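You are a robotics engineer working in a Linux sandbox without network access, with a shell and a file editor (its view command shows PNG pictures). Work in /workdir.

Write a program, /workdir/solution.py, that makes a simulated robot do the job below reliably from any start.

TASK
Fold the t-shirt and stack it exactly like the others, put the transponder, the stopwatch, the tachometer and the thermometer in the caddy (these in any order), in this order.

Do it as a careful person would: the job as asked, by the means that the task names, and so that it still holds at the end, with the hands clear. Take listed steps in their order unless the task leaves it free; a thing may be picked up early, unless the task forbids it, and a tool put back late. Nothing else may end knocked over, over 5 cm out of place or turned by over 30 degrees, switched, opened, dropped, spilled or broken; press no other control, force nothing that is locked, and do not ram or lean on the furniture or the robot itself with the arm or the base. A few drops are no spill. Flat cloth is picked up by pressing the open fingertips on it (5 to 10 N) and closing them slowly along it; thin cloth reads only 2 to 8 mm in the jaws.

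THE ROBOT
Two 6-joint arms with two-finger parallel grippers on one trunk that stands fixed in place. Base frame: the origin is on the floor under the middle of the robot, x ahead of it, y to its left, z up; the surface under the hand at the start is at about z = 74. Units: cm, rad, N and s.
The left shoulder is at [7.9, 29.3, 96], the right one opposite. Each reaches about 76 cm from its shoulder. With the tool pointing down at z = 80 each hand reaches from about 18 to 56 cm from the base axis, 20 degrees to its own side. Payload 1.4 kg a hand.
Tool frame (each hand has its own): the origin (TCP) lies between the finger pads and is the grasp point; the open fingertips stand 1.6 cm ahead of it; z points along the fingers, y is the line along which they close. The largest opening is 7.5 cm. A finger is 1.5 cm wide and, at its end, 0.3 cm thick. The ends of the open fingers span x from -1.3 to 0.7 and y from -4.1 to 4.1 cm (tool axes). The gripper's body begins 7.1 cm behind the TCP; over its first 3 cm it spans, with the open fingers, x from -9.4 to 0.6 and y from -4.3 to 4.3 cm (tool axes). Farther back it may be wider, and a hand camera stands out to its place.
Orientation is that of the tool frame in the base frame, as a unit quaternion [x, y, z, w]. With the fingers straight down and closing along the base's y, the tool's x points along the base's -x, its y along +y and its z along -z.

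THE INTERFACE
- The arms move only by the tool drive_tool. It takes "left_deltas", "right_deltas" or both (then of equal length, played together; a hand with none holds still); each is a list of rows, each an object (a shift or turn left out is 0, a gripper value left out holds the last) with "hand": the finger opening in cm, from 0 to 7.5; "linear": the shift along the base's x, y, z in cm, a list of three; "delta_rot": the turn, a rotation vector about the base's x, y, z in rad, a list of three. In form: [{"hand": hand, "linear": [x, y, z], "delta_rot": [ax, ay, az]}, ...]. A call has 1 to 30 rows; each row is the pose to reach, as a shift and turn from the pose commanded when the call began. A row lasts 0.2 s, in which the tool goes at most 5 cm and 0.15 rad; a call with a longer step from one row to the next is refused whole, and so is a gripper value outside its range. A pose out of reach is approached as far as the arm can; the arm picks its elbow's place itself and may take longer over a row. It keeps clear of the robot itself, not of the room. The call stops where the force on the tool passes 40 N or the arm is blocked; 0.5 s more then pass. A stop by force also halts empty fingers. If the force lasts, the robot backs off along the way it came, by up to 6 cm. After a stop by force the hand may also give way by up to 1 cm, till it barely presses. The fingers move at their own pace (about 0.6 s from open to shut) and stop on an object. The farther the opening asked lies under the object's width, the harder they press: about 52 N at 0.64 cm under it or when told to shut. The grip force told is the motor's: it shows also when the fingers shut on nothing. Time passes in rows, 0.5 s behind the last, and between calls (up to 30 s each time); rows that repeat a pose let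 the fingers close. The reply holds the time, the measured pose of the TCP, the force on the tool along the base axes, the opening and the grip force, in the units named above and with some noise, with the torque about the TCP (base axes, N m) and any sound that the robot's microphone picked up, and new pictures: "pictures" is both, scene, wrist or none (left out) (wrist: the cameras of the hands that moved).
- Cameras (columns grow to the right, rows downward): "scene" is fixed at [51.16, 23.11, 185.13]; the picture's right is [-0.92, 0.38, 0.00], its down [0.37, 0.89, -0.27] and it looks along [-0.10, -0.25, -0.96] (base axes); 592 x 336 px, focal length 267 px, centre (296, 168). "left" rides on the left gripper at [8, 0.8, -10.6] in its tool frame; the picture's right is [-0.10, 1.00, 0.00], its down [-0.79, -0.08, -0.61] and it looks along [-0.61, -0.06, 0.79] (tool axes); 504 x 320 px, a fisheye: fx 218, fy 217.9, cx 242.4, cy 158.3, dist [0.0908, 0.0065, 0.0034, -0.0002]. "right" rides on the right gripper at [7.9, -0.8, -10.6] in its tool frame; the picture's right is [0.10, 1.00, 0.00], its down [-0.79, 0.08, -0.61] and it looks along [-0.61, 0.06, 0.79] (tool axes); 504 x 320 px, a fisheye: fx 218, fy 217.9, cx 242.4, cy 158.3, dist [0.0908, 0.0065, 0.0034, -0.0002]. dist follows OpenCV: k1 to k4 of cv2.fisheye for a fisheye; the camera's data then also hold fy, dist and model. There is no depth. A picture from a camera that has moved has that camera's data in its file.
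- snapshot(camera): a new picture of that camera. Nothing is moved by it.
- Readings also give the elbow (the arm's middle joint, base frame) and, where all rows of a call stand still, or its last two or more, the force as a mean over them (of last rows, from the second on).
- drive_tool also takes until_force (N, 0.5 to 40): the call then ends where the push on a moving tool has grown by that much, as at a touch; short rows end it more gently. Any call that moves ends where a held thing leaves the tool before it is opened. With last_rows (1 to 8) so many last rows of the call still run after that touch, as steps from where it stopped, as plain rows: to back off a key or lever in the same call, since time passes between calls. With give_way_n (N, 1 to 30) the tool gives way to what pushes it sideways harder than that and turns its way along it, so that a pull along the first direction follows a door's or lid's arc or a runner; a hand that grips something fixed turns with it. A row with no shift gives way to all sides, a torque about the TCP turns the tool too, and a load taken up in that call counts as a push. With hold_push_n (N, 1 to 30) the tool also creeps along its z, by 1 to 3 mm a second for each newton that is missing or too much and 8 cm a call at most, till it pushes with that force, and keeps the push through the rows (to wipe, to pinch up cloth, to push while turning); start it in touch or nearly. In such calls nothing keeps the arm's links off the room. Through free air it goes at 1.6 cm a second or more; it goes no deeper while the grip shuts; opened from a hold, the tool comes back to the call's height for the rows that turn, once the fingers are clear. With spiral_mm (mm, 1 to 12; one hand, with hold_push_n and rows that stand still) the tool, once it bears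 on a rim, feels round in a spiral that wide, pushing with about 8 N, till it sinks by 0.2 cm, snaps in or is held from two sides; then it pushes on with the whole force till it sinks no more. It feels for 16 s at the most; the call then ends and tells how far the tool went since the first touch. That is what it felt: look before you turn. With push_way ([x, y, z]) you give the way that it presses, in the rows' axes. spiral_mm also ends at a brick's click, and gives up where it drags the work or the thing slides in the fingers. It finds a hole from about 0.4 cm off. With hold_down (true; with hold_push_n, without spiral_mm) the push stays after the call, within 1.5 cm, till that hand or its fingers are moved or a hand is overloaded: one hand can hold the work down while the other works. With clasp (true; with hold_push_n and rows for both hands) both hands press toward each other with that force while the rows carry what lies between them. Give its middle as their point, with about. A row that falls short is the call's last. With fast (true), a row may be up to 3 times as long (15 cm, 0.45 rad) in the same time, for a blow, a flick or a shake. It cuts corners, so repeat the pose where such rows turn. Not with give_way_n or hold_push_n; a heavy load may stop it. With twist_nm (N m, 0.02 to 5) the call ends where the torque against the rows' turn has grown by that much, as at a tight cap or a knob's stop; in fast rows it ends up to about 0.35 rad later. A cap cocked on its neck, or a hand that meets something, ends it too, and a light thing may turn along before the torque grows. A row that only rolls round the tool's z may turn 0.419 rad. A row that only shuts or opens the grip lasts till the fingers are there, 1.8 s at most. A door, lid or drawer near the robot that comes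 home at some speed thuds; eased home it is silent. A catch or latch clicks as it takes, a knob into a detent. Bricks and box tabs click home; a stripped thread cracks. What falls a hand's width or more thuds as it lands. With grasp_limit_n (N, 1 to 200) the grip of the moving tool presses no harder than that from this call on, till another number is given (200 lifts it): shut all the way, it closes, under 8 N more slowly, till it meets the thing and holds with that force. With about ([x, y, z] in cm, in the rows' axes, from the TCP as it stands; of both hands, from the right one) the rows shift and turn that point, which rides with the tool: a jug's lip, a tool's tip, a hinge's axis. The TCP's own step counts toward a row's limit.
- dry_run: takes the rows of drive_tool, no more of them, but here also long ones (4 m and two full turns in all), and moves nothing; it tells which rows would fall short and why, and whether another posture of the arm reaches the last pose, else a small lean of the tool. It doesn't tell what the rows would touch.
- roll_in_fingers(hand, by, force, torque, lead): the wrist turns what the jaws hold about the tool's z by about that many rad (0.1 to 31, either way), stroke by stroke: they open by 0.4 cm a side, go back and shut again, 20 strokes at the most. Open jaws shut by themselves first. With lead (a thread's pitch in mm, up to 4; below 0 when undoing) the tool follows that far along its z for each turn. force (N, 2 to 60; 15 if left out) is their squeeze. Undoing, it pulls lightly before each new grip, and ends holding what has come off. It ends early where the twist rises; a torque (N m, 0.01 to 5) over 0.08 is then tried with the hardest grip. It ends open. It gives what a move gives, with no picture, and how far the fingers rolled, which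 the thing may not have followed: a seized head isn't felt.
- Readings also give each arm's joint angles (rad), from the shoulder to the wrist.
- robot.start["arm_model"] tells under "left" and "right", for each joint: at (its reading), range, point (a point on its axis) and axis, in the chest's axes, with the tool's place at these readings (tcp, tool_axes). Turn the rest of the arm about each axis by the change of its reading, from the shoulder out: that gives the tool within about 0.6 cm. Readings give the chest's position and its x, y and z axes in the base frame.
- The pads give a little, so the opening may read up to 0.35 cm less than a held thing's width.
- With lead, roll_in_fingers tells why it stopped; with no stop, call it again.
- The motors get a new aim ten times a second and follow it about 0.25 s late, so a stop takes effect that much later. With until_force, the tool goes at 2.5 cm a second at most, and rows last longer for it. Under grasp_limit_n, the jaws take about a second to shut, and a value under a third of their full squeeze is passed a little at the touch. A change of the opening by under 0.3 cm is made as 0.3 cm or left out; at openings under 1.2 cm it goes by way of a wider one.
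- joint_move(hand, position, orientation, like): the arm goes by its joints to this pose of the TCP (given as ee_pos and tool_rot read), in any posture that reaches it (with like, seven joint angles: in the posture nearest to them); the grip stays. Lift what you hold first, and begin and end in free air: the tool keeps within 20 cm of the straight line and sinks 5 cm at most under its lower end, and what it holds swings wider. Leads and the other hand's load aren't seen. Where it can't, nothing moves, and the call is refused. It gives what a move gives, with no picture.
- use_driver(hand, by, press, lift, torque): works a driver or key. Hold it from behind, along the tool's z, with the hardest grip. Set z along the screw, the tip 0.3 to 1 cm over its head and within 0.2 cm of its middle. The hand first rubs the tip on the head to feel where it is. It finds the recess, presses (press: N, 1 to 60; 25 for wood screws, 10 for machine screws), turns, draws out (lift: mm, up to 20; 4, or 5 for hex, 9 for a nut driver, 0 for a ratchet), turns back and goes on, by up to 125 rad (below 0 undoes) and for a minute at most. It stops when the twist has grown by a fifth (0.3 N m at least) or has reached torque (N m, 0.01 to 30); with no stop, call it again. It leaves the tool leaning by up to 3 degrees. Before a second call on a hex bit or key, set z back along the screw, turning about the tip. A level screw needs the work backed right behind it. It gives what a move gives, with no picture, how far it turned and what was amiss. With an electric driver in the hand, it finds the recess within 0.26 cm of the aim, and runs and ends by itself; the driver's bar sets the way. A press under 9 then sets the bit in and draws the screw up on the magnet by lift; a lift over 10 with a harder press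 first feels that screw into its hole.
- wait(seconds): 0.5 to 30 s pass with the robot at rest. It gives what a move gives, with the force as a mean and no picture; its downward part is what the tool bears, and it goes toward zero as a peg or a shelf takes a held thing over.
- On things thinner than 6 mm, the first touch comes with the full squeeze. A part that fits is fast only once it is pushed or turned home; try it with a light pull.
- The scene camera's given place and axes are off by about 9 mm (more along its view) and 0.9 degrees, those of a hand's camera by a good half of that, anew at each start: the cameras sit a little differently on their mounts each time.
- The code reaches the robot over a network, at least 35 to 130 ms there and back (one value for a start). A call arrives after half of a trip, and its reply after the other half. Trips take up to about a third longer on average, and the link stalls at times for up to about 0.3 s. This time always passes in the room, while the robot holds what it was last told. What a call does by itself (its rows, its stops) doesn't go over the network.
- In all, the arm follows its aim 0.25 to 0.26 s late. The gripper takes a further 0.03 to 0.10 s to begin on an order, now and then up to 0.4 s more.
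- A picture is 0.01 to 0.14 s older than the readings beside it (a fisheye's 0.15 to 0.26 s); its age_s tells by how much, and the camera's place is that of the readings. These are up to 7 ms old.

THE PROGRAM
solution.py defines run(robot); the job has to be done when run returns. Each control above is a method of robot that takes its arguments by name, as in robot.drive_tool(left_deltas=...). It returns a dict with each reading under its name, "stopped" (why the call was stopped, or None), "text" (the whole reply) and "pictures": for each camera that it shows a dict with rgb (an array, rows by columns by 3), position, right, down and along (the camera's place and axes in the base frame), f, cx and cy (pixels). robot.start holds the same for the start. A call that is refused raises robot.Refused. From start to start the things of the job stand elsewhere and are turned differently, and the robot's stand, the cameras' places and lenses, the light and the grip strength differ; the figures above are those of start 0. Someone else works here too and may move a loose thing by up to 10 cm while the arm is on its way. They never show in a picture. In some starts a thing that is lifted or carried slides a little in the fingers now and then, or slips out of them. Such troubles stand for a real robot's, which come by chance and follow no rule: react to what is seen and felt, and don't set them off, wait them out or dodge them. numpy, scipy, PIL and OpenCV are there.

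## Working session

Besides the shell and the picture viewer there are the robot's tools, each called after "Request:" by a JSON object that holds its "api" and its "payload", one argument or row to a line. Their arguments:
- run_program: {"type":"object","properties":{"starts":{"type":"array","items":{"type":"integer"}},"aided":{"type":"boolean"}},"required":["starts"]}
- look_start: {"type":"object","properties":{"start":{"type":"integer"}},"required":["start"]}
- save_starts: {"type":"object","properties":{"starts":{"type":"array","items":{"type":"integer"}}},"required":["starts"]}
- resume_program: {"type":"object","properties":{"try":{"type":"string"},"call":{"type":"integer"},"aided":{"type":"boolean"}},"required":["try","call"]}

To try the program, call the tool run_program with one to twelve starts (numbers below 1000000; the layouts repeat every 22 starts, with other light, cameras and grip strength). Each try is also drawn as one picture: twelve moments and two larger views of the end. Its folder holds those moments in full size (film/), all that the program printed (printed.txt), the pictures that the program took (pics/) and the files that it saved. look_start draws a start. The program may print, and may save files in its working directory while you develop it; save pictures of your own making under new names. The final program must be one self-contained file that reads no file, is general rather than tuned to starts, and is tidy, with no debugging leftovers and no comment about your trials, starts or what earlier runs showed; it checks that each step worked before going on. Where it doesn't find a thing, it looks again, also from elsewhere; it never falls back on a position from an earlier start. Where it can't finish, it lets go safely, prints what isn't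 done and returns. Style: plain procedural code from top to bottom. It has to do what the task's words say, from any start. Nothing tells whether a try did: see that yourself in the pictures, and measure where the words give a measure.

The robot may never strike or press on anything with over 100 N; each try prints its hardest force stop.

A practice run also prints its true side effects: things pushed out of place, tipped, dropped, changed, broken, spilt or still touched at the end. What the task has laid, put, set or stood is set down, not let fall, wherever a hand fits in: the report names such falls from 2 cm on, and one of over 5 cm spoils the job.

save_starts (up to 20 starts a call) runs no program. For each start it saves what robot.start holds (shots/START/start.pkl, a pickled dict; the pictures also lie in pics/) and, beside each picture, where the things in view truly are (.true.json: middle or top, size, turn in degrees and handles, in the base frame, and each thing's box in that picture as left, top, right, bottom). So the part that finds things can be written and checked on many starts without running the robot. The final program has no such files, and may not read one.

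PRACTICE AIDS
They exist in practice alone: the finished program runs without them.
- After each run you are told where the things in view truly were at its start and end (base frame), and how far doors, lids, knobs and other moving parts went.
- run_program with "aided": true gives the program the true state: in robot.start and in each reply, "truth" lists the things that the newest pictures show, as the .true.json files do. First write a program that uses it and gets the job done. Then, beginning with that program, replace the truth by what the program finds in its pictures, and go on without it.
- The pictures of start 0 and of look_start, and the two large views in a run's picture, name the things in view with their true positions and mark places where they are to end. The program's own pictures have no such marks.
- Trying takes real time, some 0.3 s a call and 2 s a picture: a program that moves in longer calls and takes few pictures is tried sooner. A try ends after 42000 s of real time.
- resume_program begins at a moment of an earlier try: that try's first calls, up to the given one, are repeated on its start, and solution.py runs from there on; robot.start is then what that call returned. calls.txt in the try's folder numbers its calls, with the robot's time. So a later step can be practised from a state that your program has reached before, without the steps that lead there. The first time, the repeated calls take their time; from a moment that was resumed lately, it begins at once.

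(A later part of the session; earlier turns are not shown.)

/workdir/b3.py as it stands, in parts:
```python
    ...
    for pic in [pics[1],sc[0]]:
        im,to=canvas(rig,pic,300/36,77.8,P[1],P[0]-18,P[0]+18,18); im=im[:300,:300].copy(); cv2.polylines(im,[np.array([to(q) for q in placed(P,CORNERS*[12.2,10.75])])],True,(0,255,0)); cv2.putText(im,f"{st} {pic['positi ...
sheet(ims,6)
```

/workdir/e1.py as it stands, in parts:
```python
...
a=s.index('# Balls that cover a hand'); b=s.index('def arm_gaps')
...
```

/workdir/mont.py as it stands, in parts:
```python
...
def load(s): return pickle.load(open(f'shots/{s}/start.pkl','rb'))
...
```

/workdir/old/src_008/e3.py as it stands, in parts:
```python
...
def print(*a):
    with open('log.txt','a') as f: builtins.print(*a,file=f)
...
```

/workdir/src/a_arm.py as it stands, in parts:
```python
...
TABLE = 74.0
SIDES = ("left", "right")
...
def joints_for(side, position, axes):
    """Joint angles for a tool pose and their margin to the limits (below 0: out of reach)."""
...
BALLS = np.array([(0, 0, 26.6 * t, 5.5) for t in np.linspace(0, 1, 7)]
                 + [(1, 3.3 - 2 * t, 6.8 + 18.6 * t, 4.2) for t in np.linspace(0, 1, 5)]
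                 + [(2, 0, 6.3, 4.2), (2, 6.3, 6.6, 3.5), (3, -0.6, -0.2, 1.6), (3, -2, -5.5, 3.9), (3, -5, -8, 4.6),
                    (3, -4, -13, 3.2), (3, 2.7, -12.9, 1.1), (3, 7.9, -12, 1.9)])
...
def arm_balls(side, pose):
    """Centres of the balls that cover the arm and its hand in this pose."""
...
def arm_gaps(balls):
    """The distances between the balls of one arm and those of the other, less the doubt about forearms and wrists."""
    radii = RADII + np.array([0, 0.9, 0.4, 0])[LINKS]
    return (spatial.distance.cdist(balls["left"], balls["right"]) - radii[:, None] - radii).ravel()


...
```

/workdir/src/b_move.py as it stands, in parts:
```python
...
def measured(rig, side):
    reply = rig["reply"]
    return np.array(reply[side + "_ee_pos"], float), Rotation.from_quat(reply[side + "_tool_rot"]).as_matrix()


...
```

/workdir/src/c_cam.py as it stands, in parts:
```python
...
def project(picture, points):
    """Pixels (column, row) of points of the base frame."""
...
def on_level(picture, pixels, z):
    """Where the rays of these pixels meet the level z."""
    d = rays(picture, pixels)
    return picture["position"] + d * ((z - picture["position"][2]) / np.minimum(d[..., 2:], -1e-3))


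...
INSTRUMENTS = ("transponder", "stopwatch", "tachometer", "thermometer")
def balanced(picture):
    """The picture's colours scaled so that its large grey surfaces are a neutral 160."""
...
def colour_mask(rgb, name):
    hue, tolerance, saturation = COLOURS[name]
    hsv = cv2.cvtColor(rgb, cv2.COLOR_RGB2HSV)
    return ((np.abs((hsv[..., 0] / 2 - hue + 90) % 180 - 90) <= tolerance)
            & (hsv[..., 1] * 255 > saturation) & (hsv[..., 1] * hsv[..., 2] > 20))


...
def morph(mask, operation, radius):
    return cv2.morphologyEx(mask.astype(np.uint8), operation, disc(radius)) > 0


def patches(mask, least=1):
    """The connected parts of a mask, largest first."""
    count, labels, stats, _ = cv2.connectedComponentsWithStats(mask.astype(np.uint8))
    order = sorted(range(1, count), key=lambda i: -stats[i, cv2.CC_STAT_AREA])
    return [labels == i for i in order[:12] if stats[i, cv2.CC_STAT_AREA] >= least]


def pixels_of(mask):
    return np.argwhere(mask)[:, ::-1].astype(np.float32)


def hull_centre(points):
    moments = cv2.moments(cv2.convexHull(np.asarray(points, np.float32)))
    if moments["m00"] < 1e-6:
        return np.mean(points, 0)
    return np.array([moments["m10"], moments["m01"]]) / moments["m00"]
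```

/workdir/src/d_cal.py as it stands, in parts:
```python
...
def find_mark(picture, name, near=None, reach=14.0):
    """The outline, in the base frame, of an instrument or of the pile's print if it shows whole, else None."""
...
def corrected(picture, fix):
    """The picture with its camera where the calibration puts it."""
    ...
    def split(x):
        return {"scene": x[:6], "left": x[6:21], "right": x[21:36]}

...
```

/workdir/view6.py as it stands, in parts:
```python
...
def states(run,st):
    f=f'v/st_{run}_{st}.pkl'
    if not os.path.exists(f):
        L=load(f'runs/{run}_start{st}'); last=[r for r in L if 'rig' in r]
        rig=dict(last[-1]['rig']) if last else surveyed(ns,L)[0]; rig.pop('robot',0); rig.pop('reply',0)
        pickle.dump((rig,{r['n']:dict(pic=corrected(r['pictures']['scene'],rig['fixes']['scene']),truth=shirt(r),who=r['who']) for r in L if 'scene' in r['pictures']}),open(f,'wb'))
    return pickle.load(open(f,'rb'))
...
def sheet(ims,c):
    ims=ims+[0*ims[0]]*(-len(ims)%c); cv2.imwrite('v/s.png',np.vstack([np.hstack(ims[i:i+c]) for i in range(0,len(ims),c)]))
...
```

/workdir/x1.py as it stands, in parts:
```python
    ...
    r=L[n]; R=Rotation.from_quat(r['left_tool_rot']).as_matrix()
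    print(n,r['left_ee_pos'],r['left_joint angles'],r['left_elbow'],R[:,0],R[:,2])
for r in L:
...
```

View /workdir/v/s.png

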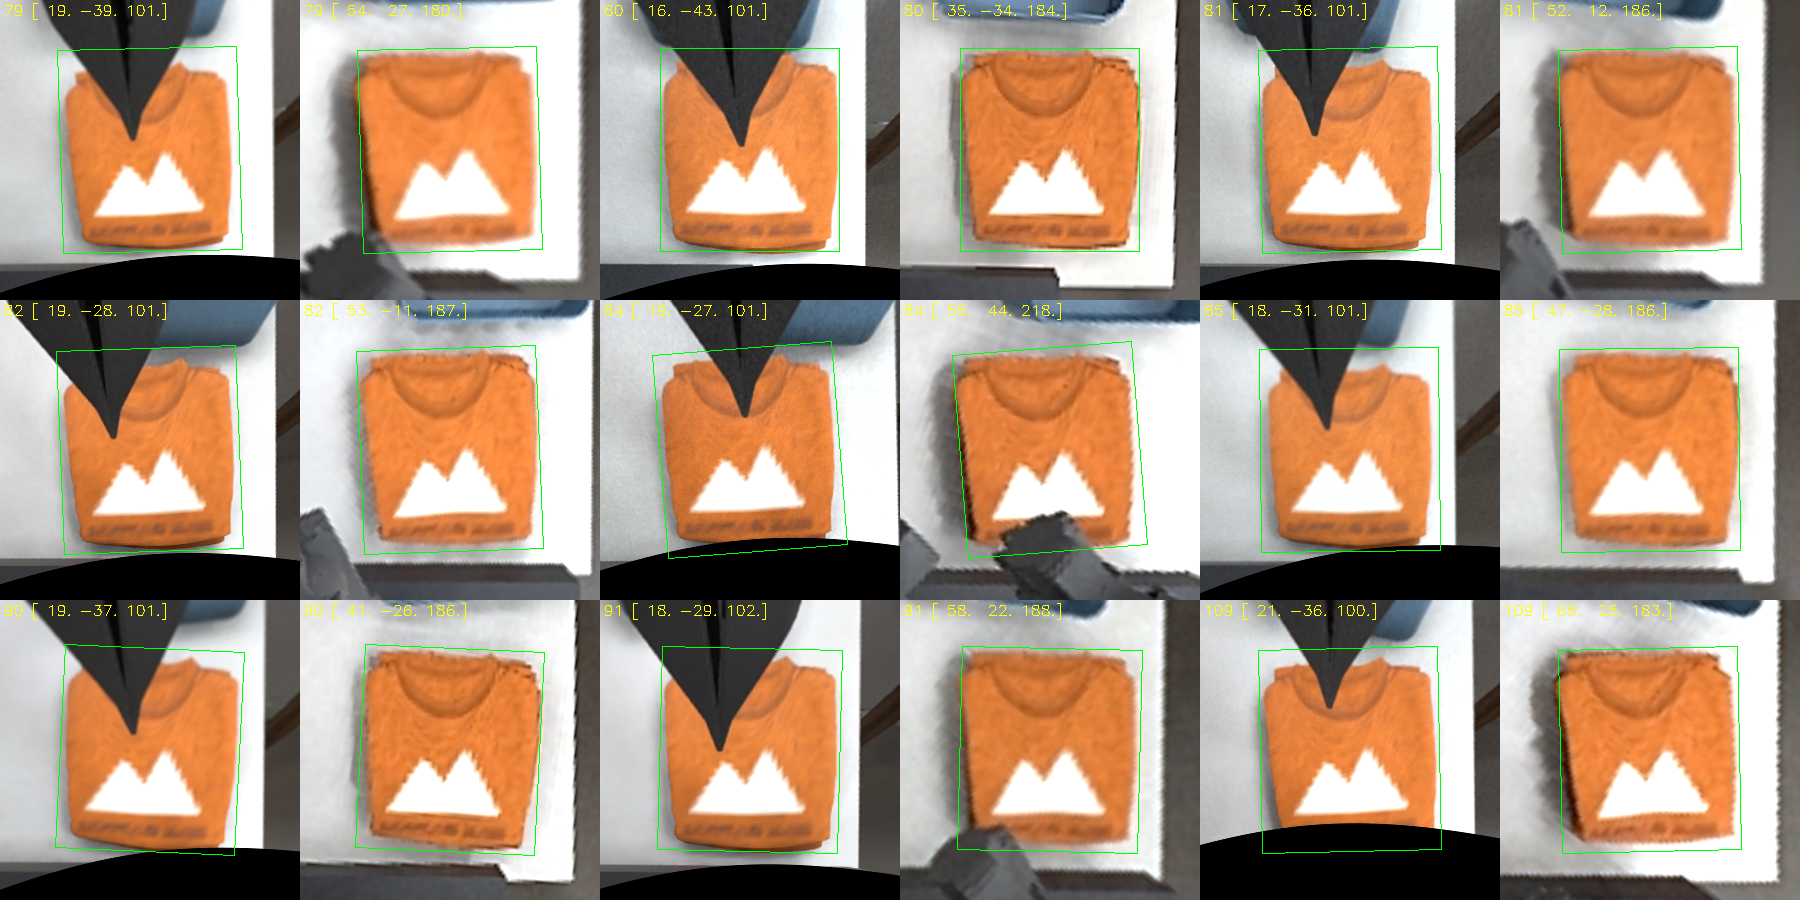

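```bash
cd /workdir && grep -n "!!" runs/027_start*/log.txt | cut -c6-330; sed -n '/^RELAY top /,/^LOOK/p' runs/027_start83/log.txt | cut -c1-260 | tail -50
```

```text
027_start109/log.txt:17:#17 t=17.7 real=22 survey L[50.5 23.9 87.2] F[-5  1 -3] g0.0/43 R[ 31.7 -34.   93.7] F[1 0 0] g0.0/45  !! ['stopped in row 9 (left hand): the arm was blocked; the commanded pose is now the measured one']
027_start109/log.txt:157:#114 t=257.7 real=2645 stack_strip/pinch_middle/pinch R[53.2 -0.6 75.5] F[3 2 1] g1.16/0  !! ['stopped in row 6 (right hand): the held thing left the tool; the commanded pose is now the measured one']
027_start109/log.txt:482:#327 t=912.7 real=9451 fold_sides/pinch L[ 36.4 -23.7  75.4] F[-2  2  0] g0.2/0 R[ 64.4 -19.9  74.8] F[ 4  0 -1] g0.35/9  !! ['stopped in row 17 (left hand): the force on the tool passed its limit at 40 N (the readings are from after the stop); the commanded pose is now the measured one']
027_start109/log.txt:486:#329 t=917.4 real=9471 fold_sides/pinch L[ 39.6 -22.7  75. ] F[0 2 9] g5.15/0  !! ['left hand out of reach, approached as far as the arm can: row 2 (row 2: the arm is stretched; short by 0.3 cm and 0.105 rad)']
027_start109/log.txt:491:#332 t=938.0 real=9546 fold_sides/pinch L[ 36.8 -24.2  76.2] F[0 0 0] g4.36/0  !! ['stopped in row 2 (left hand): the force on the tool passed its limit at 47 N (the readings are from after the stop); the commanded pose is now the measured one']
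027_start80/log.txt:161:#114 t=288.0 real=3233 stack_strip/let_go L[ 21.3 -35.2  82.8] F[-2  2 -1] g2.37/0 R[ 20.2 -50.2  82.7] F[1 0 0] g2.37/0  !! ['left hand out of reach, approached as far as the arm can: row 1 (row 1: the arm is stretched; short by 0.0 cm and 0.07 rad)']
027_start80/log.txt:277:#193 t=478.8 real=5439 stack_strip/pinch_middle/pinch R[51.6  1.5 87. ] F[-3 -2  0] g5.36/0  !! ["right hand out of reach, approached as far as the arm can: row 12 (row 12: the arm can't take that pose from this posture; short by 0.3 cm and 0.0 rad)"]
027_start81/log.txt:400:#255 t=823.2 real=8480 fold_sides/lay_anew/glide L[63.2 13.2 80.7] F[3 0 1] g0.2/59 R[44.4 21.3 81.3] F[0 0 0] g0.0/46  !! ['stopped in row 8 (right hand): the held thing left the tool; the commanded pose is now the measured one']
027_start81/log.txt:402:NO LAY !!
027_start81/log.txt:450:#285 t=930.4 real=9112 stack_strip/pinch_middle/pinch L[39.6  7.  76. ] F[0 0 0] g0.68/1  !! ['stopped in row 6 (left hand): the held thing left the tool; the commanded pose is now the measured one']
027_start83/log.txt:126:#87 t=195.4 real=1607 fold_sides/pinch L[67.9 14.3 77.1] F[ 5 -2  2] g5.2/0 R[43.2 15.6 76.2] F[0 0 0] g5.22/0  !! ['the right forearm leant on something, up to 19 N', 'stopped in row 26 (right hand): the arm was blocked (forearm on the other arm); the commanded pose is now the measured one']
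027_start83/log.txt:137:#92 t=209.2 real=1735 fold_sides/pinch L[67.4 12.7 76.7] F[4 1 8] g0.21/59 R[43.8 15.  75.9] F[-1  2  7] g0.28/57  !! ['the right forearm leant on something, up to 10 N']
027_start84/log.txt:140:#100 t=239.6 real=2561 stack_strip/pinch_middle/pinch L[39.2 10.7 76.4] F[0 0 0] g0.59/24  !! ['stopped in row 6 (left hand): the held thing left the tool; the commanded pose is now the measured one']
027_start85/log.txt:215:#149 t=374.2 real=4055 fold_sides/pinch L[31.9 25.7 81.4] F[ 0  0 -2] g5.18/0 R[24.6 -8.5 81.2] F[1 1 0] g5.25/0  !! ["stopped in row 20 (right hand): the arm was blocked (arm near the robot's body); the commanded pose is now the measured one"]
027_start91/log.txt:179:#126 t=299.2 real=3331 stack_strip/pinch_middle/pinch R[52.4 11.6 77.4] F[0 1 1] g1.22/1  !! ['stopped in row 6 (right hand): the held thing left the tool; the commanded pose is now the measured one']
RELAY top {'left': array([24.5, 11.7]), 'right': array([ 24.8, -10.9])} 3.1 True cost 3.29
PINCH {'left': (array([50.7,  2.7]), -3.14, [-0.01, -0.35, -0.94], -1.48), 'right': (array([ 40.1, -16.7]), 2.2, [-0.03, 0.05, -1.0], 0.63)}
#66 t=113.1 real=627 fold_sides/pinch L[53.3  2.9 76.4] F[ 6 -3  4] g5.2/0 R[ 41.6 -18.9  75.7] F[0 0 4] g5.15/0 
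#67 t=115.2 real=663 fold_sides/pinch L[51.4  2.7 76.4] F[4 0 7] g0.23/59 R[ 40.5 -17.2  75.8] F[2 0 6] g0.21/58 
#68 t=122.2 real=770 fold_sides/lay_anew/glide L[ 69.7  12.4 121.7] F[ 5 -1  0] g0.23/59 R[ 71.3 -11.3 119.5] F[-8 -1 -3] g0.21/57 
#69 t=127.8 real=870 fold_sides/lay_anew/glide L[24.6 11.  78.2] F[0 0 0] g0.23/59 R[ 25.1 -11.3  78.2] F[1 0 1] g0.21/57 
#70 t=130.5 real=891 fold_sides/lay_anew/let_go L[21.4 10.8 88.1] F[1 0 0] g3.52/0 R[ 21.8 -10.9  88. ] F[ 0  1 -1] g3.5/0 
#71 t=133.7 real=894 fold_sides/look_at_shirt/withdraw L[ 22.1  36.1 100.9] F[2 0 1] g3.52/0 R[ 21.9 -38.9 100.8] F[-2  2 -2] g3.5/0 
#72 t=None real=894 fold_sides/look_at_shirt 
LOOK area 1257.5 white 0.0 None
RELAY top {'left': array([24.7, 11.8]), 'right': array([ 24.8, -11.8])} 3.1 False cost 4.68
PINCH {'left': (array([68.1, 11.2]), -2.21, [0.56, -0.44, -0.7], -0.61), 'right': (array([44.8, 13.5]), -1.46, [0.7, 0.24, -0.68], 0.37)}
#87 t=195.4 real=1607 fold_sides/pinch L[67.9 14.3 77.1] F[ 5 -2  2] g5.2/0 R[43.2 15.6 76.2] F[0 0 0] g5.22/0  !! ['the right forearm leant on something, up to 19 N', 'stopped in row 26 (right hand): the arm was blocked (forearm on the other arm); the command
#88 t=197.2 real=1637 fold_sides/pinch/let_go L[68.7 16.8 85.8] F[-3  0 -2] g3.5/0 R[43.  18.1 85.5] F[4 6 0] g3.52/0 
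NO PINCH
#89 t=200.6 real=1643 fold_sides/look_at_shirt/withdraw L[ 22.   36.1 100.9] F[ 1 -1  0] g3.5/0 R[ 21.8 -38.9 100.9] F[-1  1 -1] g3.52/0 
#90 t=None real=1644 fold_sides/look_at_shirt 
LOOK area 1373.875 white 30.6875 None
RELAY top {'left': array([24.4, 11.6]), 'right': array([ 24.6, -11.8])} 3.1 False cost 5.25
PINCH {'left': (array([67.8, 11.4]), -2.22, [0.56, -0.41, -0.72], -0.58), 'right': (array([44.8, 14.2]), -1.47, [0.69, 0.28, -0.67], 0.44)}
#91 t=206.8 real=1670 fold_sides/pinch L[68.4 14.2 76.7] F[-5  1  3] g5.2/0 R[42.9 15.9 75.9] F[-4 -5 16] g5.22/0 
#92 t=209.2 real=1735 fold_sides/pinch L[67.4 12.7 76.7] F[4 1 8] g0.21/59 R[43.8 15.  75.9] F[-1  2  7] g0.28/57  !! ['the right forearm leant on something, up to 10 N']
#93 t=216.4 real=1900 fold_sides/lay_anew/glide L[ 69.   11.1 120.9] F[ 8 -4  3] g0.21/59 R[ 71.2 -12.3 119.1] F[5 1 1] g0.25/57 
#94 t=223.1 real=2024 fold_sides/lay_anew/glide L[31.3 11.2 83.9] F[ 4 -2  0] g0.18/59 R[ 32.  -11.2  83.5] F[ 0 -1  0] g0.25/57 
#95 t=224.7 real=2050 fold_sides/lay_anew/glide L[24.  11.4 78.3] F[-1 -1  2] g0.18/59 R[ 24.9 -11.2  78. ] F[0 2 0] g0.25/56 
#96 t=227.6 real=2091 fold_sides/lay_anew/let_go L[20.9 11.4 88. ] F[ 2 -1 -1] g3.5/0 R[ 21.7 -11.1  87.7] F[2 3 0] g3.54/0 
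#97 t=230.5 real=2093 fold_sides/look_at_shirt/withdraw L[ 21.8  36.2 100.8] F[-2 -1 -2] g3.5/0 R[ 22.  -38.9 100.9] F[-1  0 -2] g3.54/0 
#98 t=None real=2094 fold_sides/look_at_shirt 
LOOK area 1429.8125 white 60.1875 None
```

```bash
cd /workdir && sed -n '/^END True/,$p' runs/027_start80/log.txt | grep -vE "real=" | cut -c1-200; tail -22 runs/027_start80/log.txt | cut -c1-160; cat runs/027_start83/printed.txt; cat gapchk.py
```

```text
END True None
ITEMS sto[48.2 43.3  1.6] tac[51.8 34.   1.6] the[42.9 34.2  3.1] tra[45.6 27.1  3.1] cad[27.8 32.4  0. ]
GRIP transponder (array([45.6, 27.1, 74.3]), [0.0, 0.0, -1.0], -3.14, 0, 5.2)
CLOSE 0.004833423208095233 tra[45.7 27.   3.1]
GRIP transponder (array([45.7, 27. , 74.3]), [0.0, 0.0, -1.0], -3.14, 0, 5.2)
TAKEN transponder True
SET True [31.4 28.5 74.7] [31.4 28.6 74.5]
ITEMS sto[48.2 43.   3. ] tac[51.4 33.8  1.5] the[43. 34.  0.] tra[31.8 28.5  1.6] cad[27.8 32.3  0. ]
GRIP thermometer (array([43. , 34. , 74.3]), [0.0, 0.0, -1.0], 0.0, 0, 5.4)
CLOSE -0.009816261833416039 the[42.8 34.1  0. ]
GRIP thermometer (array([42.8, 34.1, 74.3]), [0.0, 0.0, -1.0], 0.0, 0, 5.4)
TAKEN thermometer True
SET True [30.8 35.  74.7] [31.  35.1 74.5]
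ITEMS sto[48.  43.3  3. ] tac[51.5 33.9  1.5] tra[31.7 28.5  1.6] cad[27.8 32.3  0. ]
GRIP stopwatch (array([48. , 43.3, 74.3]), [-0.1, 0.06, -0.99], 2.78, 0, 7.5)
CLOSE -0.0022733720150479074 sto[47.7 43.2  3. ]
GRIP stopwatch (array([47.7, 43.2, 74.3]), [-0.1, 0.06, -0.99], 2.78, 0, 7.5)
TAKEN stopwatch True
SET True [58.8 26.9 74.3] [59.1 26.9 74.8]
ITEMS sto[59.3 26.7  0.4] tac[51.5 33.9  1.5] cad[27.7 32.3  0. ]
GRIP tachometer (array([51.5, 33.9, 74.3]), [0.0, 0.0, -1.0], 0.0, 0, 6.0)
CLOSE 0.014555943693885173 tac[51.4 34.2  1.5]
GRIP tachometer (array([51.4, 34.2, 74.3]), [0.0, 0.0, -1.0], 0.0, 0, 6.0)
TAKEN tachometer True
SET True [24.2 35.1 74.7] [24.3 35.2 74.5]
ITEMS sto[59.2 26.7  0.4] tac[25.  35.1  1.6] tra[31.7 28.5  1.6] cad[27.9 32.4  0. ]
GRIP stopwatch (array([59.2, 26.7, 74.3]), [0.33, 0.12, -0.94], 0.0, 0, 7.4)
CLOSE -0.05371053509926196 sto[59.  27.3  0.4]
GRIP stopwatch (array([59. , 27.3, 74.3]), [0.33, 0.12, -0.94], 0.0, 0, 7.4)
TAKEN stopwatch False
ITEMS sto[67.  30.4  0.3] tac[25.  35.1  1.6] tra[31.7 28.5  1.6] cad[27.8 32.4  0. ]
GRIP stopwatch (array([67. , 30.4, 74.3]), [0.54, 0.18, -0.83], 0.0, 0, 7.4)
CLOSE 0.031475717825413155 sto[66.8 31.   0.4]
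GRIP stopwatch (array([66.8, 31. , 74.3]), [0.52, 0.22, -0.83], 0.0, 0, 7.4)
TAKEN stopwatch True
SET True [55.8 30.9 74.3] [55.9 30.8 74.3]
ITEMS sto[55.6 30.8  3.1] tac[25.  35.1  1.6] cad[27.8 32.4  0. ]
GRIP stopwatch (array([55.6, 30.8, 74.3]), [0.24, -0.0, -0.97], -3.14, 0, 7.4)
CLOSE -0.019859351051968444 sto[55.6 30.9  3.1]
GRIP stopwatch (array([55.6, 30.9, 74.3]), [0.24, -0.0, -0.97], -3.14, 0, 7.4)
TAKEN stopwatch True
SET True [24.9 28.4 74.7] [24.8 28.4 74.6]
ITEMS sto[25.2 28.3  1.6] tac[25.  35.1  1.6] tra[31.7 28.5  1.6] cad[27.8 32.3  0. ]
#376 t=772.9 real=6397 fill_caddy/set_down/touch_down L[24.9 28.1 76. ] F[-1  0  0] g4.69/27 
SET True [24.9 28.4 74.7] [24.8 28.4 74.6]
#377 t=775.4 real=6400 fill_caddy/open_and_rise L[30.3 28.4 89.9] F[-4  0  0] g6.1/0 
#378 t=779.0 real=6402 fill_caddy/look_at_instruments/overview/withdraw L[ 21.5  14.3 102.8] F[-1  1 -1] g0.0/37 R[ 21.1 -13.9 103.4] F[ 1 -1  0] g0.0/40 
#379 t=None real=6403 fill_caddy/look_at_instruments 
#380 t=781.1 real=6404 fill_caddy/look_at_instruments L[24.3 29.4 96.1] F[0 0 0] g7.5/0 
#381 t=782.2 real=6405 fill_caddy/look_at_instruments/settle 
#382 t=None real=6406 fill_caddy/look_at_instruments 
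#383 t=784.2 real=6407 fill_caddy/look_at_instruments L[38.4 26.3 97.9] F[-6  2 -2] g7.5/0 
#384 t=785.3 real=6408 fill_caddy/look_at_instruments/settle 
#385 t=None real=6408 fill_caddy/look_at_instruments 
#386 t=787.1 real=6410 fill_caddy/look_at_instruments L[50.5 23.3 93.8] F[-2  1 -1] g7.5/0 
#387 t=788.2 real=6411 fill_caddy/look_at_instruments/settle 
#388 t=None real=6411 fill_caddy/look_at_instruments 
#389 t=790.0 real=6412 fill_caddy/look_at_instruments L[46.6 35.2 91.6] F[4 1 2] g7.5/0 
#390 t=791.1 real=6413 fill_caddy/look_at_instruments/settle 
#391 t=None real=6414 fill_caddy/look_at_instruments 
#392 t=793.9 real=6416 fill_caddy/look_at_instruments L[40.3  2.5 99.9] F[-2  3 -2] g7.5/0 
#393 t=795.0 real=6417 fill_caddy/look_at_instruments/settle 
#394 t=None real=6417 fill_caddy/look_at_instruments 
ITEMS sto[25.2 28.3  1.6] tac[25.  35.1  1.6] tra[31.7 28.5  1.6] cad[27.8 32.3  0. ]
#395 t=796.8 real=6419 overview/withdraw L[ 21.7  14.4 102.9] F[ 3 -2  2] g0.0/37 R[ 21.1 -13.8 103.4] F[0 0 0] g0.0/40 
from replay import *
import glob
ns=program(); globals().update({k:v for k,v in ns.items() if not k.startswith('__')})
ok=[]
for d in sorted(glob.glob('runs/00[5-8]*')):
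    for r in load(d,False):
        if 'left_ee_pos' in r and 'right_ee_pos' in r:
            rig=dict(reply=r); B={s:arm_balls(s,measured(rig,s)) for s in SIDES}; g=arm_gap(B)
            D=spatial.distance.cdist(B['left'],B['right'])-RADII[:,None]-RADII; ij=np.unravel_index(D.argmin(),D.shape)
            if 'other arm' in r.get('text',''): print(d,r['n'],round(g,1),ij,[l[60:200] for l in r['text'].split('\n') if 'other arm' in l])
            else: ok.append((round(g,1),ij))
print(sorted(ok)[:15])
```

```bash
cd /workdir && export OMP_NUM_THREADS=1 && cat > b4.py <<'EOF'
from view6 import *
d='runs/027_start80'; L=load(d); rig=dict([r for r in L if 'rig' in r][-1]['rig']); ims=[]
for i,r in enumerate(L):
    if r['n'] in (379,382,385,388):
        c=list(r['pictures'])[0]; p=r['pictures'][c]
        if c!='scene':
            tool=measured(dict(reply=L[i-1]),c); p=dict(p,side=c,tool=tool,joints=joints_for(c,*tool)[0])
        pic=corrected(p,rig['fixes'][c]); rgb=balanced(pic); m=colour_mask(rgb,'thermometer'); px=project(pic,[28,32.3,75]).astype(int); w=30 if c=='scene' else 100
        def crop(a): return cv2.resize(np.pad(a,((w,w),(w,w),(0,0)))[px[1]:px[1]+2*w,px[0]:px[0]+2*w],(400,400),interpolation=0)
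        ims+=[crop(np.clip(rgb*1.3,0,255).astype(np.uint8)[...,::-1]),crop(np.dstack([m*255]*3).astype(np.uint8))]
        mask=morph(m, cv2.MORPH_CLOSE, max(150 / (pic["position"][2] - TABLE), 2))
        background = np.any([np.ptp(rgb, axis=2) < 10 + 0.2 * rgb.max(2)]+ [colour_mask(rgb, other) for other in INSTRUMENTS if other != 'thermometer'], axis=0)
        for patch in patches(mask,15)[:3]:
            o=on_level(pic, pixels_of(patch), TABLE + .9)[:, :2].astype(np.float32); around = morph(patch, cv2.MORPH_DILATE, 5) & ~morph(patch, cv2.MORPH_DILATE, 3)
            print(r['n'],hull_centre(o),cv2.contourArea(cv2.convexHull(o)),background[around].mean())
        print(find_mark(pic,'thermometer') is not None, np.median(rgb[px[1]-3:px[1]+3,px[0]-3:px[0]+3].reshape(-1,3),0))
sheet(ims,4)
# arm gaps in 83
L=load('runs/027_start83',False)
for r in L:
    if r['n'] in (87,91,92):
        rg=dict(reply=r); B={s:arm_balls(s,measured(rg,s)) for s in SIDES}; g=arm_gaps(B); print(r['n'],g.min(),divmod(g.argmin(),len(BALLS)),r['left_joint angles'] if 'left_joint angles' in r else '', B['left'][divmod(g.argmin(),len(BALLS))[0]],B['right'][divmod(g.argmin(),len(BALLS))[1]])
print([r for r in L if 'rig' in r][-1]['rig']['fixes'])
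EOF
python b4.py
```

```text
379 [31.8 35.8] 8.329744844697416 0.9908256880733946
True [61.6 60.6 62.1]
382 [31.7 35.1] 19.084825500638544 1.0
False [36.  37.3 39.7]Traceback (most recent call last):
  File "/workdir/b4.py", line 10, in <module>
    ims+=[crop(np.clip(rgb*1.3,0,255).astype(np.uint8)[...,::-1]),crop(np.dstack([m*255]*3).astype(np.uint8))]
          ~~~~^^^^^^^^^^^^^^^^^^^^^^^^^^^^^^^^^^^^^^^^^^^^^^^^^^^
  File "/workdir/b4.py", line 9, in crop
    def crop(a): return cv2.resize(np.pad(a,((w,w),(w,w),(0,0)))[px[1]:px[1]+2*w,px[0]:px[0]+2*w],(400,400),interpolation=0)
                        ~~~~~~~~~~^^^^^^^^^^^^^^^^^^^^^^^^^^^^^^^^^^^^^^^^^^^^^^^^^^^^^^^^^^^^^^^^^^^^^^^^^^^^^^^^^^^^^^^^^^
cv2.error: OpenCV(4.12.0) /io/opencv/modules/imgproc/src/resize.cpp:4208: error: (-215:Assertion failed) !ssize.empty() in function 'resize'
```

View /workdir/v/s.png

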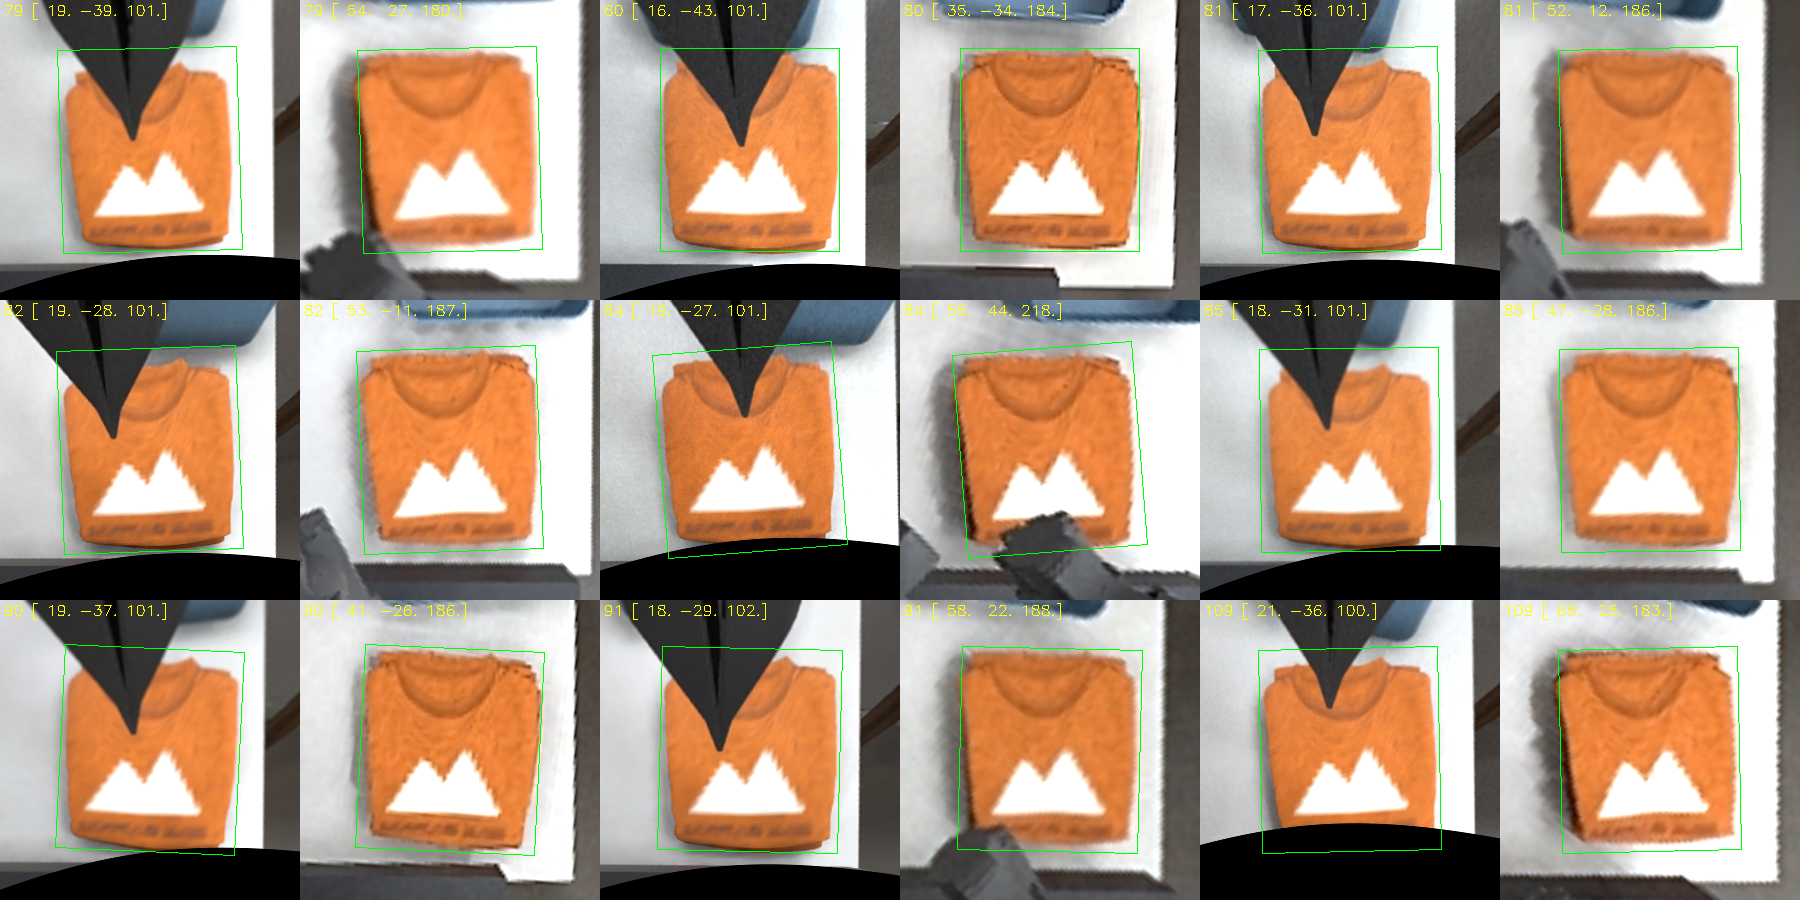

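```bash
cd /workdir && export OMP_NUM_THREADS=1 && python - <<'EOF'
s=open('b4.py').read()
s=s.replace("def crop(a): return cv2.resize(np.pad(a,((w,w),(w,w),(0,0)))[px[1]:px[1]+2*w,px[0]:px[0]+2*w],(400,400),interpolation=0)","def crop(a): return cv2.resize(a if c!='scene' else a[max(px[1]-50,0):px[1]+50,px[0]-79:px[0]+79],(504,320),interpolation=0)")
s=s.replace(", np.median(rgb[px[1]-3:px[1]+3,px[0]-3:px[0]+3].reshape(-1,3),0)","")
s=s.replace("(379,382,385,388)","(379,382,385,388,391)")
open('b4.py','w').write(s)
EOF
python b4.py
```

```text
379 [31.8 35.8] 8.329744844697416 0.9908256880733946
True
382 [31.7 35.1] 19.084825500638544 1.0
False
385 [31.7 35. ] 14.3810599703138 1.0
False
False
False
87 2.046284440859313 (7, 13) [0.201, 1.318, 0.0, 0.66, 0.496, 1.333, -0.201] [ 40.1  23.1 104.7] [38.5 16.5 96. ]
91 1.4319617806816711 (8, 13) [0.199, 1.309, 0.0, 0.716, 0.414, 1.314, -0.257] [ 44.5  22.2 103.2] [38.8 17.6 95.8]
92 1.529481049835192 (8, 13) [0.229, 1.264, 0.0, 0.805, 0.367, 1.326, -0.248] [ 43.9  21.2 103.8] [39.5 16.  95.8]
{'scene': array([-0.3, -0.1,  0.4, -0. ,  0. , -0. ]), 'left': array([ 0. ,  0. , -0. ,  0. ,  0. , -0. ,  0.4,  0.3,  0.3,  0. ,  0. , -0. ,  0.6, -0.2, -0. ]), 'right': array([-0. , -0. , -0. ,  0. ,  0. , -0. ,  0. , -0.3,  0.1,  0. , -0. ,  0. , -0.1, -0.3, -0.5])}
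```

View /workdir/v/s.png

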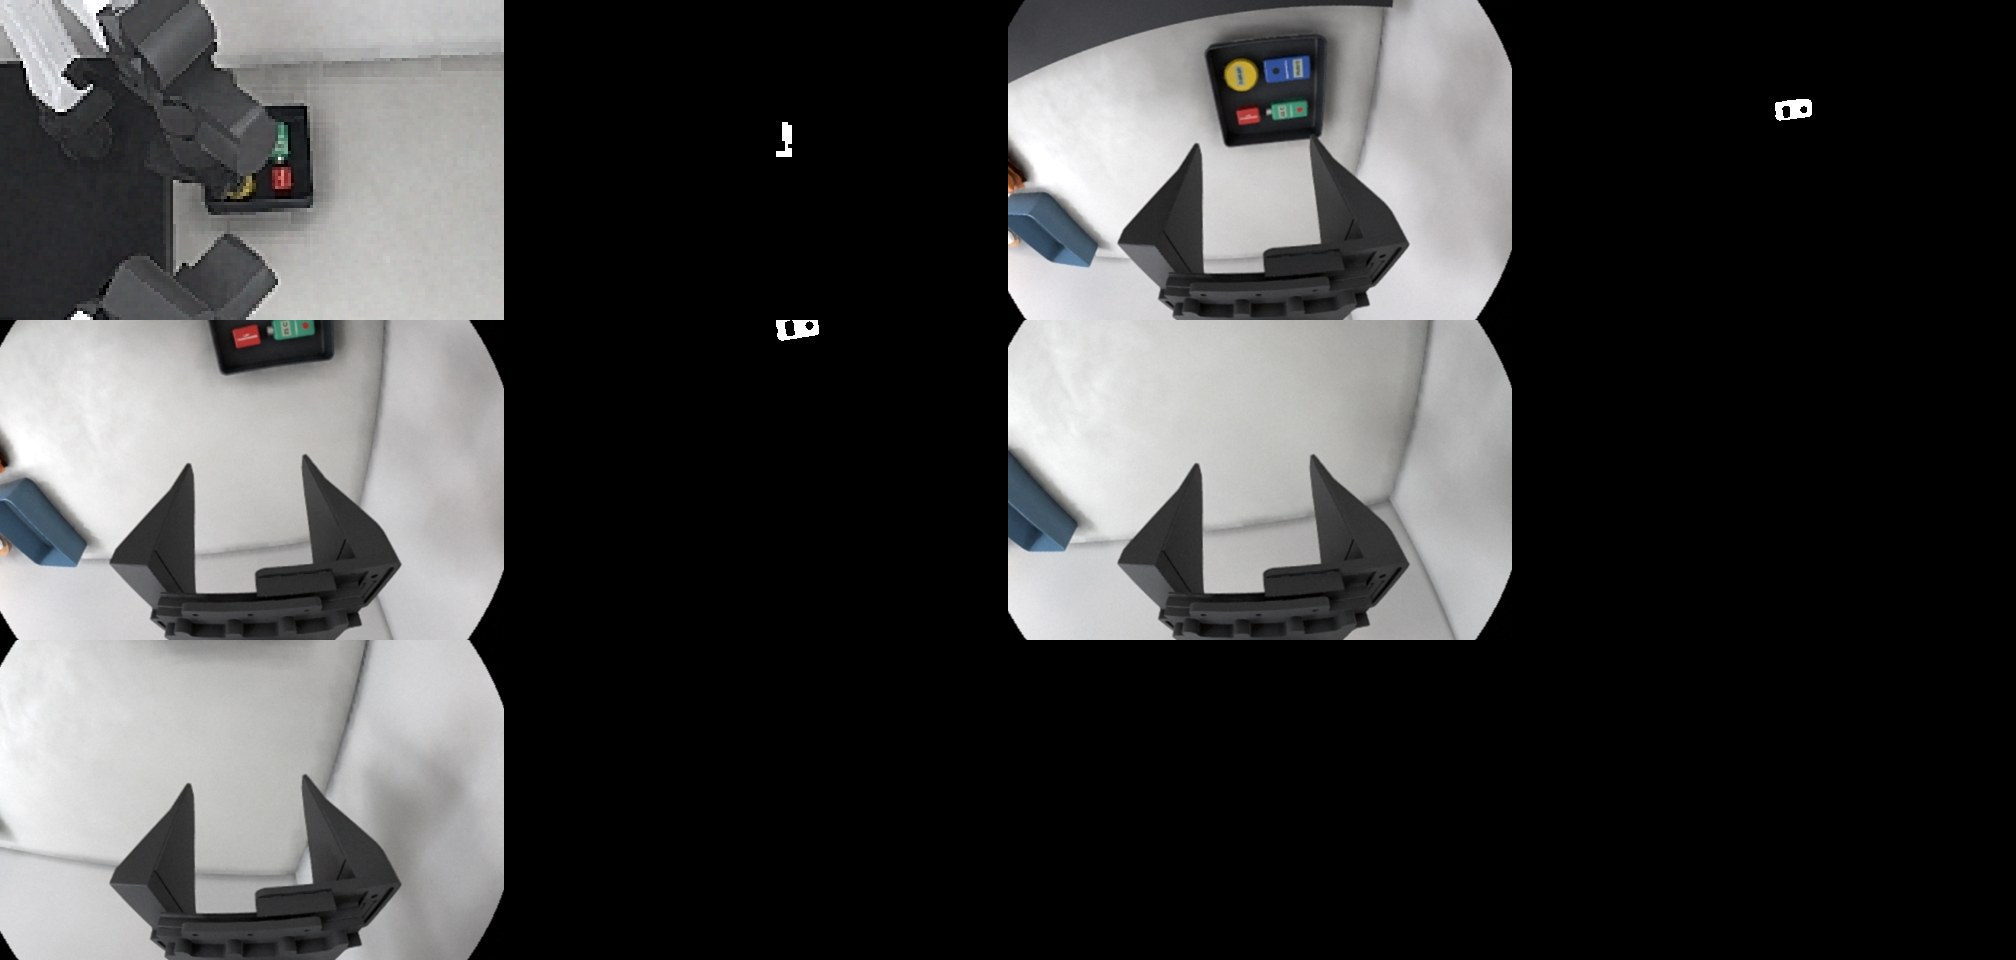

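```bash
cd /workdir && export OMP_NUM_THREADS=1 && cat > b5.py <<'EOF'
from view6 import *
import glob
for d in sorted(glob.glob('runs/02[4-7]*')):
    try: L=load(d,False)
    except Exception as e: continue
    out=[]
    for r in L:
        if 'left_ee_pos' in r and 'right_ee_pos' in r:
            rg=dict(reply=r); B={s:arm_balls(s,measured(rg,s)) for s in SIDES}; g=arm_gaps(B); hit='other arm' in r.get('text','') or 'leant' in r.get('text','')
            if g.min()<2.7 or hit: out.append(f"#{r['n']}{'HIT' if hit else ''}:{g.min():.1f}{tuple(map(int,divmod(g.argmin(),len(BALLS))))}{r['who'].split('/')[-2][:7] if '/' in r['who'] else ''}")
    if out: print(d[5:],*out,flush=True)
EOF
python b5.py; sed -n 476,495p runs/027_start109/log.txt | cut -c1-250; sed -n 12,20p runs/027_start109/log.txt | cut -c1-200
```

```text
024_start45 #249:2.5(13, 5)fold_si
024_start46 #148:1.5(8, 13)fold_si #149:1.7(8, 13)fold_si
024_start47 #35HIT:38.3(1, 16)set_dow #36HIT:38.2(1, 16)set_asi #37HIT:38.3(1, 16)set_dow #38HIT:38.4(1, 16)set_asi #39HIT:38.4(0, 16)set_dow #102:2.2(5, 13)fold_si #147:1.4(13, 10)pinch_m #148:1.3(13, 10)pinch_m #218:1.2(13, 6)fold_si #219:2.3(13, 8)fold_si
024_start49 #80:2.5(4, 13)fold_si #112:2.5(16, 19)fold_si
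024_start50 #204:2.1(4, 13)fold_si #205:1.8(5, 13)fold_si
024_start51 #102:1.6(13, 5)fold_si #103:2.4(13, 6)fold_si
024_start52 #76:1.2(5, 13)fold_si #77:2.3(5, 13)fold_si #92:2.5(5, 13)fold_si
024_start53 #74:1.5(3, 13)fold_si #92:2.2(13, 10)fold_si #178:2.0(4, 11)fold_si #241:2.6(16, 19)pinch_m #247:2.5(16, 19)stack_s #319HIT:38.2(1, 16)set_asi #320HIT:35.7(5, 13)set_dow
024_start55 #215:1.7(13, 4)fold_si
024_start56 #91:1.0(4, 13)fold_si #98:2.1(6, 11)fold_si
025_start58 #110:2.1(4, 13)fold_si #228:2.6(13, 9)pinch_m
025_start59 #66:0.2(4, 13)fold_si #111:1.2(5, 13)fold_si #119:2.6(13, 4)fold_si
025_start60 #131:2.0(13, 10)pinch_m #132:1.8(13, 10)pinch_m
025_start61 #128:2.5(16, 19)stack_s
025_start64 #107:2.6(5, 13)fold_si
025_start65 #149:2.5(4, 13)fold_si #163:2.2(5, 11)fold_si
025_start67 #166:2.4(4, 13)fold_si #334:1.7(4, 13)fold_si
026_start69 #148:2.2(3, 13)fold_si #156:2.3(13, 5)fold_si #174:0.7(13, 10)pinch_m #175:0.7(13, 10)pinch_m #235:2.2(3, 13)fold_si #243:2.1(4, 13)fold_si #267:1.2(13, 10)pinch_m #268:1.4(13, 10)pinch_m
026_start71 #115:2.6(16, 19)stack_s
026_start73 #101:2.7(16, 19)pinch_m #185HIT:37.7(5, 13)fill_ca #186HIT:38.0(5, 13)set_dow
026_start74 #92:2.0(5, 13)fold_si #109:2.7(13, 10)pinch_m
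026_start76 #104:2.6(16, 19)stack_s
026_start77 #82:2.3(13, 5)fold_si #83:2.5(13, 5)fold_si
026_start78 #102:2.6(4, 13)fold_si
026_start87 #131:2.3(5, 13)fold_si
026_start89 #93:1.5(13, 5)fold_si #101:2.5(19, 16)fold_si
027_start109 #90:2.3(11, 5)fold_si #91:2.3(11, 5)fold_si #100:2.5(13, 5)fold_si #221:1.7(5, 13)fold_si #288:2.3(13, 5)fold_si #325:2.2(13, 8)fold_si #329:-0.6(13, 8)fold_si #336:2.3(11, 6)pinch #337:2.3(11, 6)pinch #338:2.4(11, 6)pinch #346:1.2(13, 8)fold_si
027_start79 #79:2.6(4, 13)fold_si
027_start80 #77:1.5(5, 13)fold_si #84:2.3(6, 13)fold_si
027_start81 #83:2.6(4, 13)fold_si #90:1.4(5, 13)fold_si #149:2.5(16, 13)fold_si #152:2.0(13, 13)lay_ane #163:1.8(11, 6)fold_si #164:1.9(13, 8)fold_si #250:1.8(8, 13)fold_si #251:0.9(8, 13)fold_si #252:1.9(8, 13)fold_si #253:-0.0(8, 13)fold_si #254:0.8(8, 13)fold_si
027_start82 #95:2.6(13, 13)lay_ane #113:1.5(4, 13)fold_si #149:2.3(3, 13)fold_si
027_start83 #80:2.6(6, 11)fold_si #87HIT:2.0(7, 13)fold_si #91:1.4(8, 13)fold_si #92HIT:1.5(8, 13)fold_si #99:1.5(13, 4)fold_si
027_start84 #75:1.0(4, 13)fold_si #162:1.4(4, 13)fold_si
027_start85 #106:2.6(13, 6)fold_si #107:2.6(13, 6)fold_si #172:2.7(13, 5)fold_si #173:2.4(13, 6)fold_si #213:2.4(5, 13)fold_si
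027_start86 #96:0.8(13, 5)fold_si #97:1.9(13, 6)fold_si #161:2.4(13, 19)fold_si #162:1.9(13, 19)fold_si #163:2.5(13, 19)fold_si #169:2.6(13, 5)fold_si
027_start88 #114:2.4(4, 13)fold_si #115:2.7(4, 13)fold_si #191:2.4(4, 13)fold_si #192:2.6(4, 13)fold_si #233:1.9(4, 11)fold_si #234:2.0(4, 11)fold_si #242:2.4(13, 6)fold_si #266:2.7(13, 10)pinch_m
027_start90 #72:2.1(4, 13)fold_si
027_start91 #107:2.6(13, 13)lay_ane #210:1.8(13, 6)fold_si #211:2.5(13, 6)fold_si
RELAY hem {'left': array([26.2,  9.7]), 'right': array([ 26.2, -18.7])} 3.1 False cost 3.41
PINCH {'left': (array([ 38.6, -25.5]), 0.18, [0.13, -0.69, -0.71], -1.45), 'right': (array([ 64.4, -18.4]), 2.92, [0.51, 0.25, -0.82], 0.39)}
#325 t=899.6 real=9392 fold_sides/pinch L[ 37.6 -22.9  75.3] F[-3  8  9] g5.22/0 R[ 64.4 -21.   74.6] F[4 1 5] g5.21/0 
DRY left hand would fall short: row 8 (row 8: the arm is stretched; short by 0.4 cm and 0.122 rad; another posture of the arm reaches the last pose)
DRY left hand would fall short: row 8, 12, 16, 17, 18, 29 (row 8: the arm is stretched; short by 0.3 cm and 0.052 rad; no clear posture reaches the last p
#326 t=908.9 real=9437 fold_sides/pinch L[ 36.4 -23.7  75.3] F[-4  0 10] g1.25/0 R[ 64.2 -20.4  74.5] F[3 0 4] g1.28/0 
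#327 t=912.7 real=9451 fold_sides/pinch L[ 36.4 -23.7  75.4] F[-2  2  0] g0.2/0 R[ 64.4 -19.9  74.8] F[ 4  0 -1] g0.35/9  !! ['stopped in row 17 (left hand): the force on the tool passed its limit at 40 N (the readings are from after the stop); the c
#328 t=915.5 real=9462 fold_sides/pinch L[ 36.7 -21.7  72.8] F[-1 -1  9] g0.0/46 R[ 63.4 -19.5  74.7] F[ 2 -2  6] g0.34/10 
DRY left hand would fall short: row 2, 3, 4 (row 2: the arm is stretched; short by 0.4 cm and 0.07 rad; another posture of the arm reaches the last pose)
DRY left hand would fall short: row 2 (row 2: the arm is stretched; short by 0.6 cm and 0.14 rad; another posture of the arm reaches the last pose)
#329 t=917.4 real=9471 fold_sides/pinch L[ 39.6 -22.7  75. ] F[0 2 9] g5.15/0  !! ['left hand out of reach, approached as far as the arm can: row 2 (row 2: the arm is stretched; short by 0.3 cm and 0.105 rad)']
#330 t=924.3 real=9495 fold_sides/pinch L[ 37.6 -22.6  75.8] F[-5  5  9] g5.12/0 
#331 t=930.1 real=9515 fold_sides/pinch L[ 36.8 -23.9  75.8] F[-9 11 27] g5.1/0 
DRY left hand would fall short: row 9, 10, 13, 14, 15, 17, 18, 19, 20, 21, 22, 23, 24, 25, 27, 28, 29 (row 9: the arm is stretched; short by 0.2 cm and 0.
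DRY left hand would fall short: row 10, 13, 16, 17, 20, 21, 23, 24, 25, 26, 27, 28, 29, 30 (row 10: the arm is stretched; short by 0.1 cm and 0.052 rad; n
#332 t=938.0 real=9546 fold_sides/pinch L[ 36.8 -24.2  76.2] F[0 0 0] g4.36/0  !! ['stopped in row 2 (left hand): the force on the tool passed its limit at 47 N (the readings are from after the stop); the commanded pose is now the measured one']
DRY left hand would fall short: row 14, 15, 16, 21 (row 14: the arm is stretched; short by 0.2 cm and 0.052 rad; another posture of the arm reaches the la
DRY left hand would fall short: row 15, 19, 23, 27 (row 15: the arm is stretched; short by 0.3 cm and 0.105 rad; no clear posture reaches the last pose fr
#333 t=946.0 real=9582 fold_sides/pinch L[ 37.8 -22.5  75. ] F[-8  6 14] g0.0/43 
#334 t=952.6 real=9611 fold_sides/pinch L[ 37.8 -22.5  75. ] F[-7  3 14] g0.0/43 
#12 t=12.4 real=15 survey/settle 
#13 t=13.4 real=16 survey/settle 
#14 t=None real=18 survey 
#15 t=14.6 real=19 survey/settle 
#16 t=None real=19 survey 
#17 t=17.7 real=22 survey L[50.5 23.9 87.2] F[-5  1 -3] g0.0/43 R[ 31.7 -34.   93.7] F[1 0 0] g0.0/45  !! ['stopped in row 9 (left hand): the arm was blocked; the commanded pose is now the measured on
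#18 t=18.8 real=23 survey L[51.4 23.8 88.4] F[-8  1 -2] g0.0/43 R[ 31.7 -34.1  93.8] F[ 1  0 -1] g0.0/45 
#19 t=19.9 real=24 survey/settle 
#20 t=21.0 real=25 survey/settle 
```

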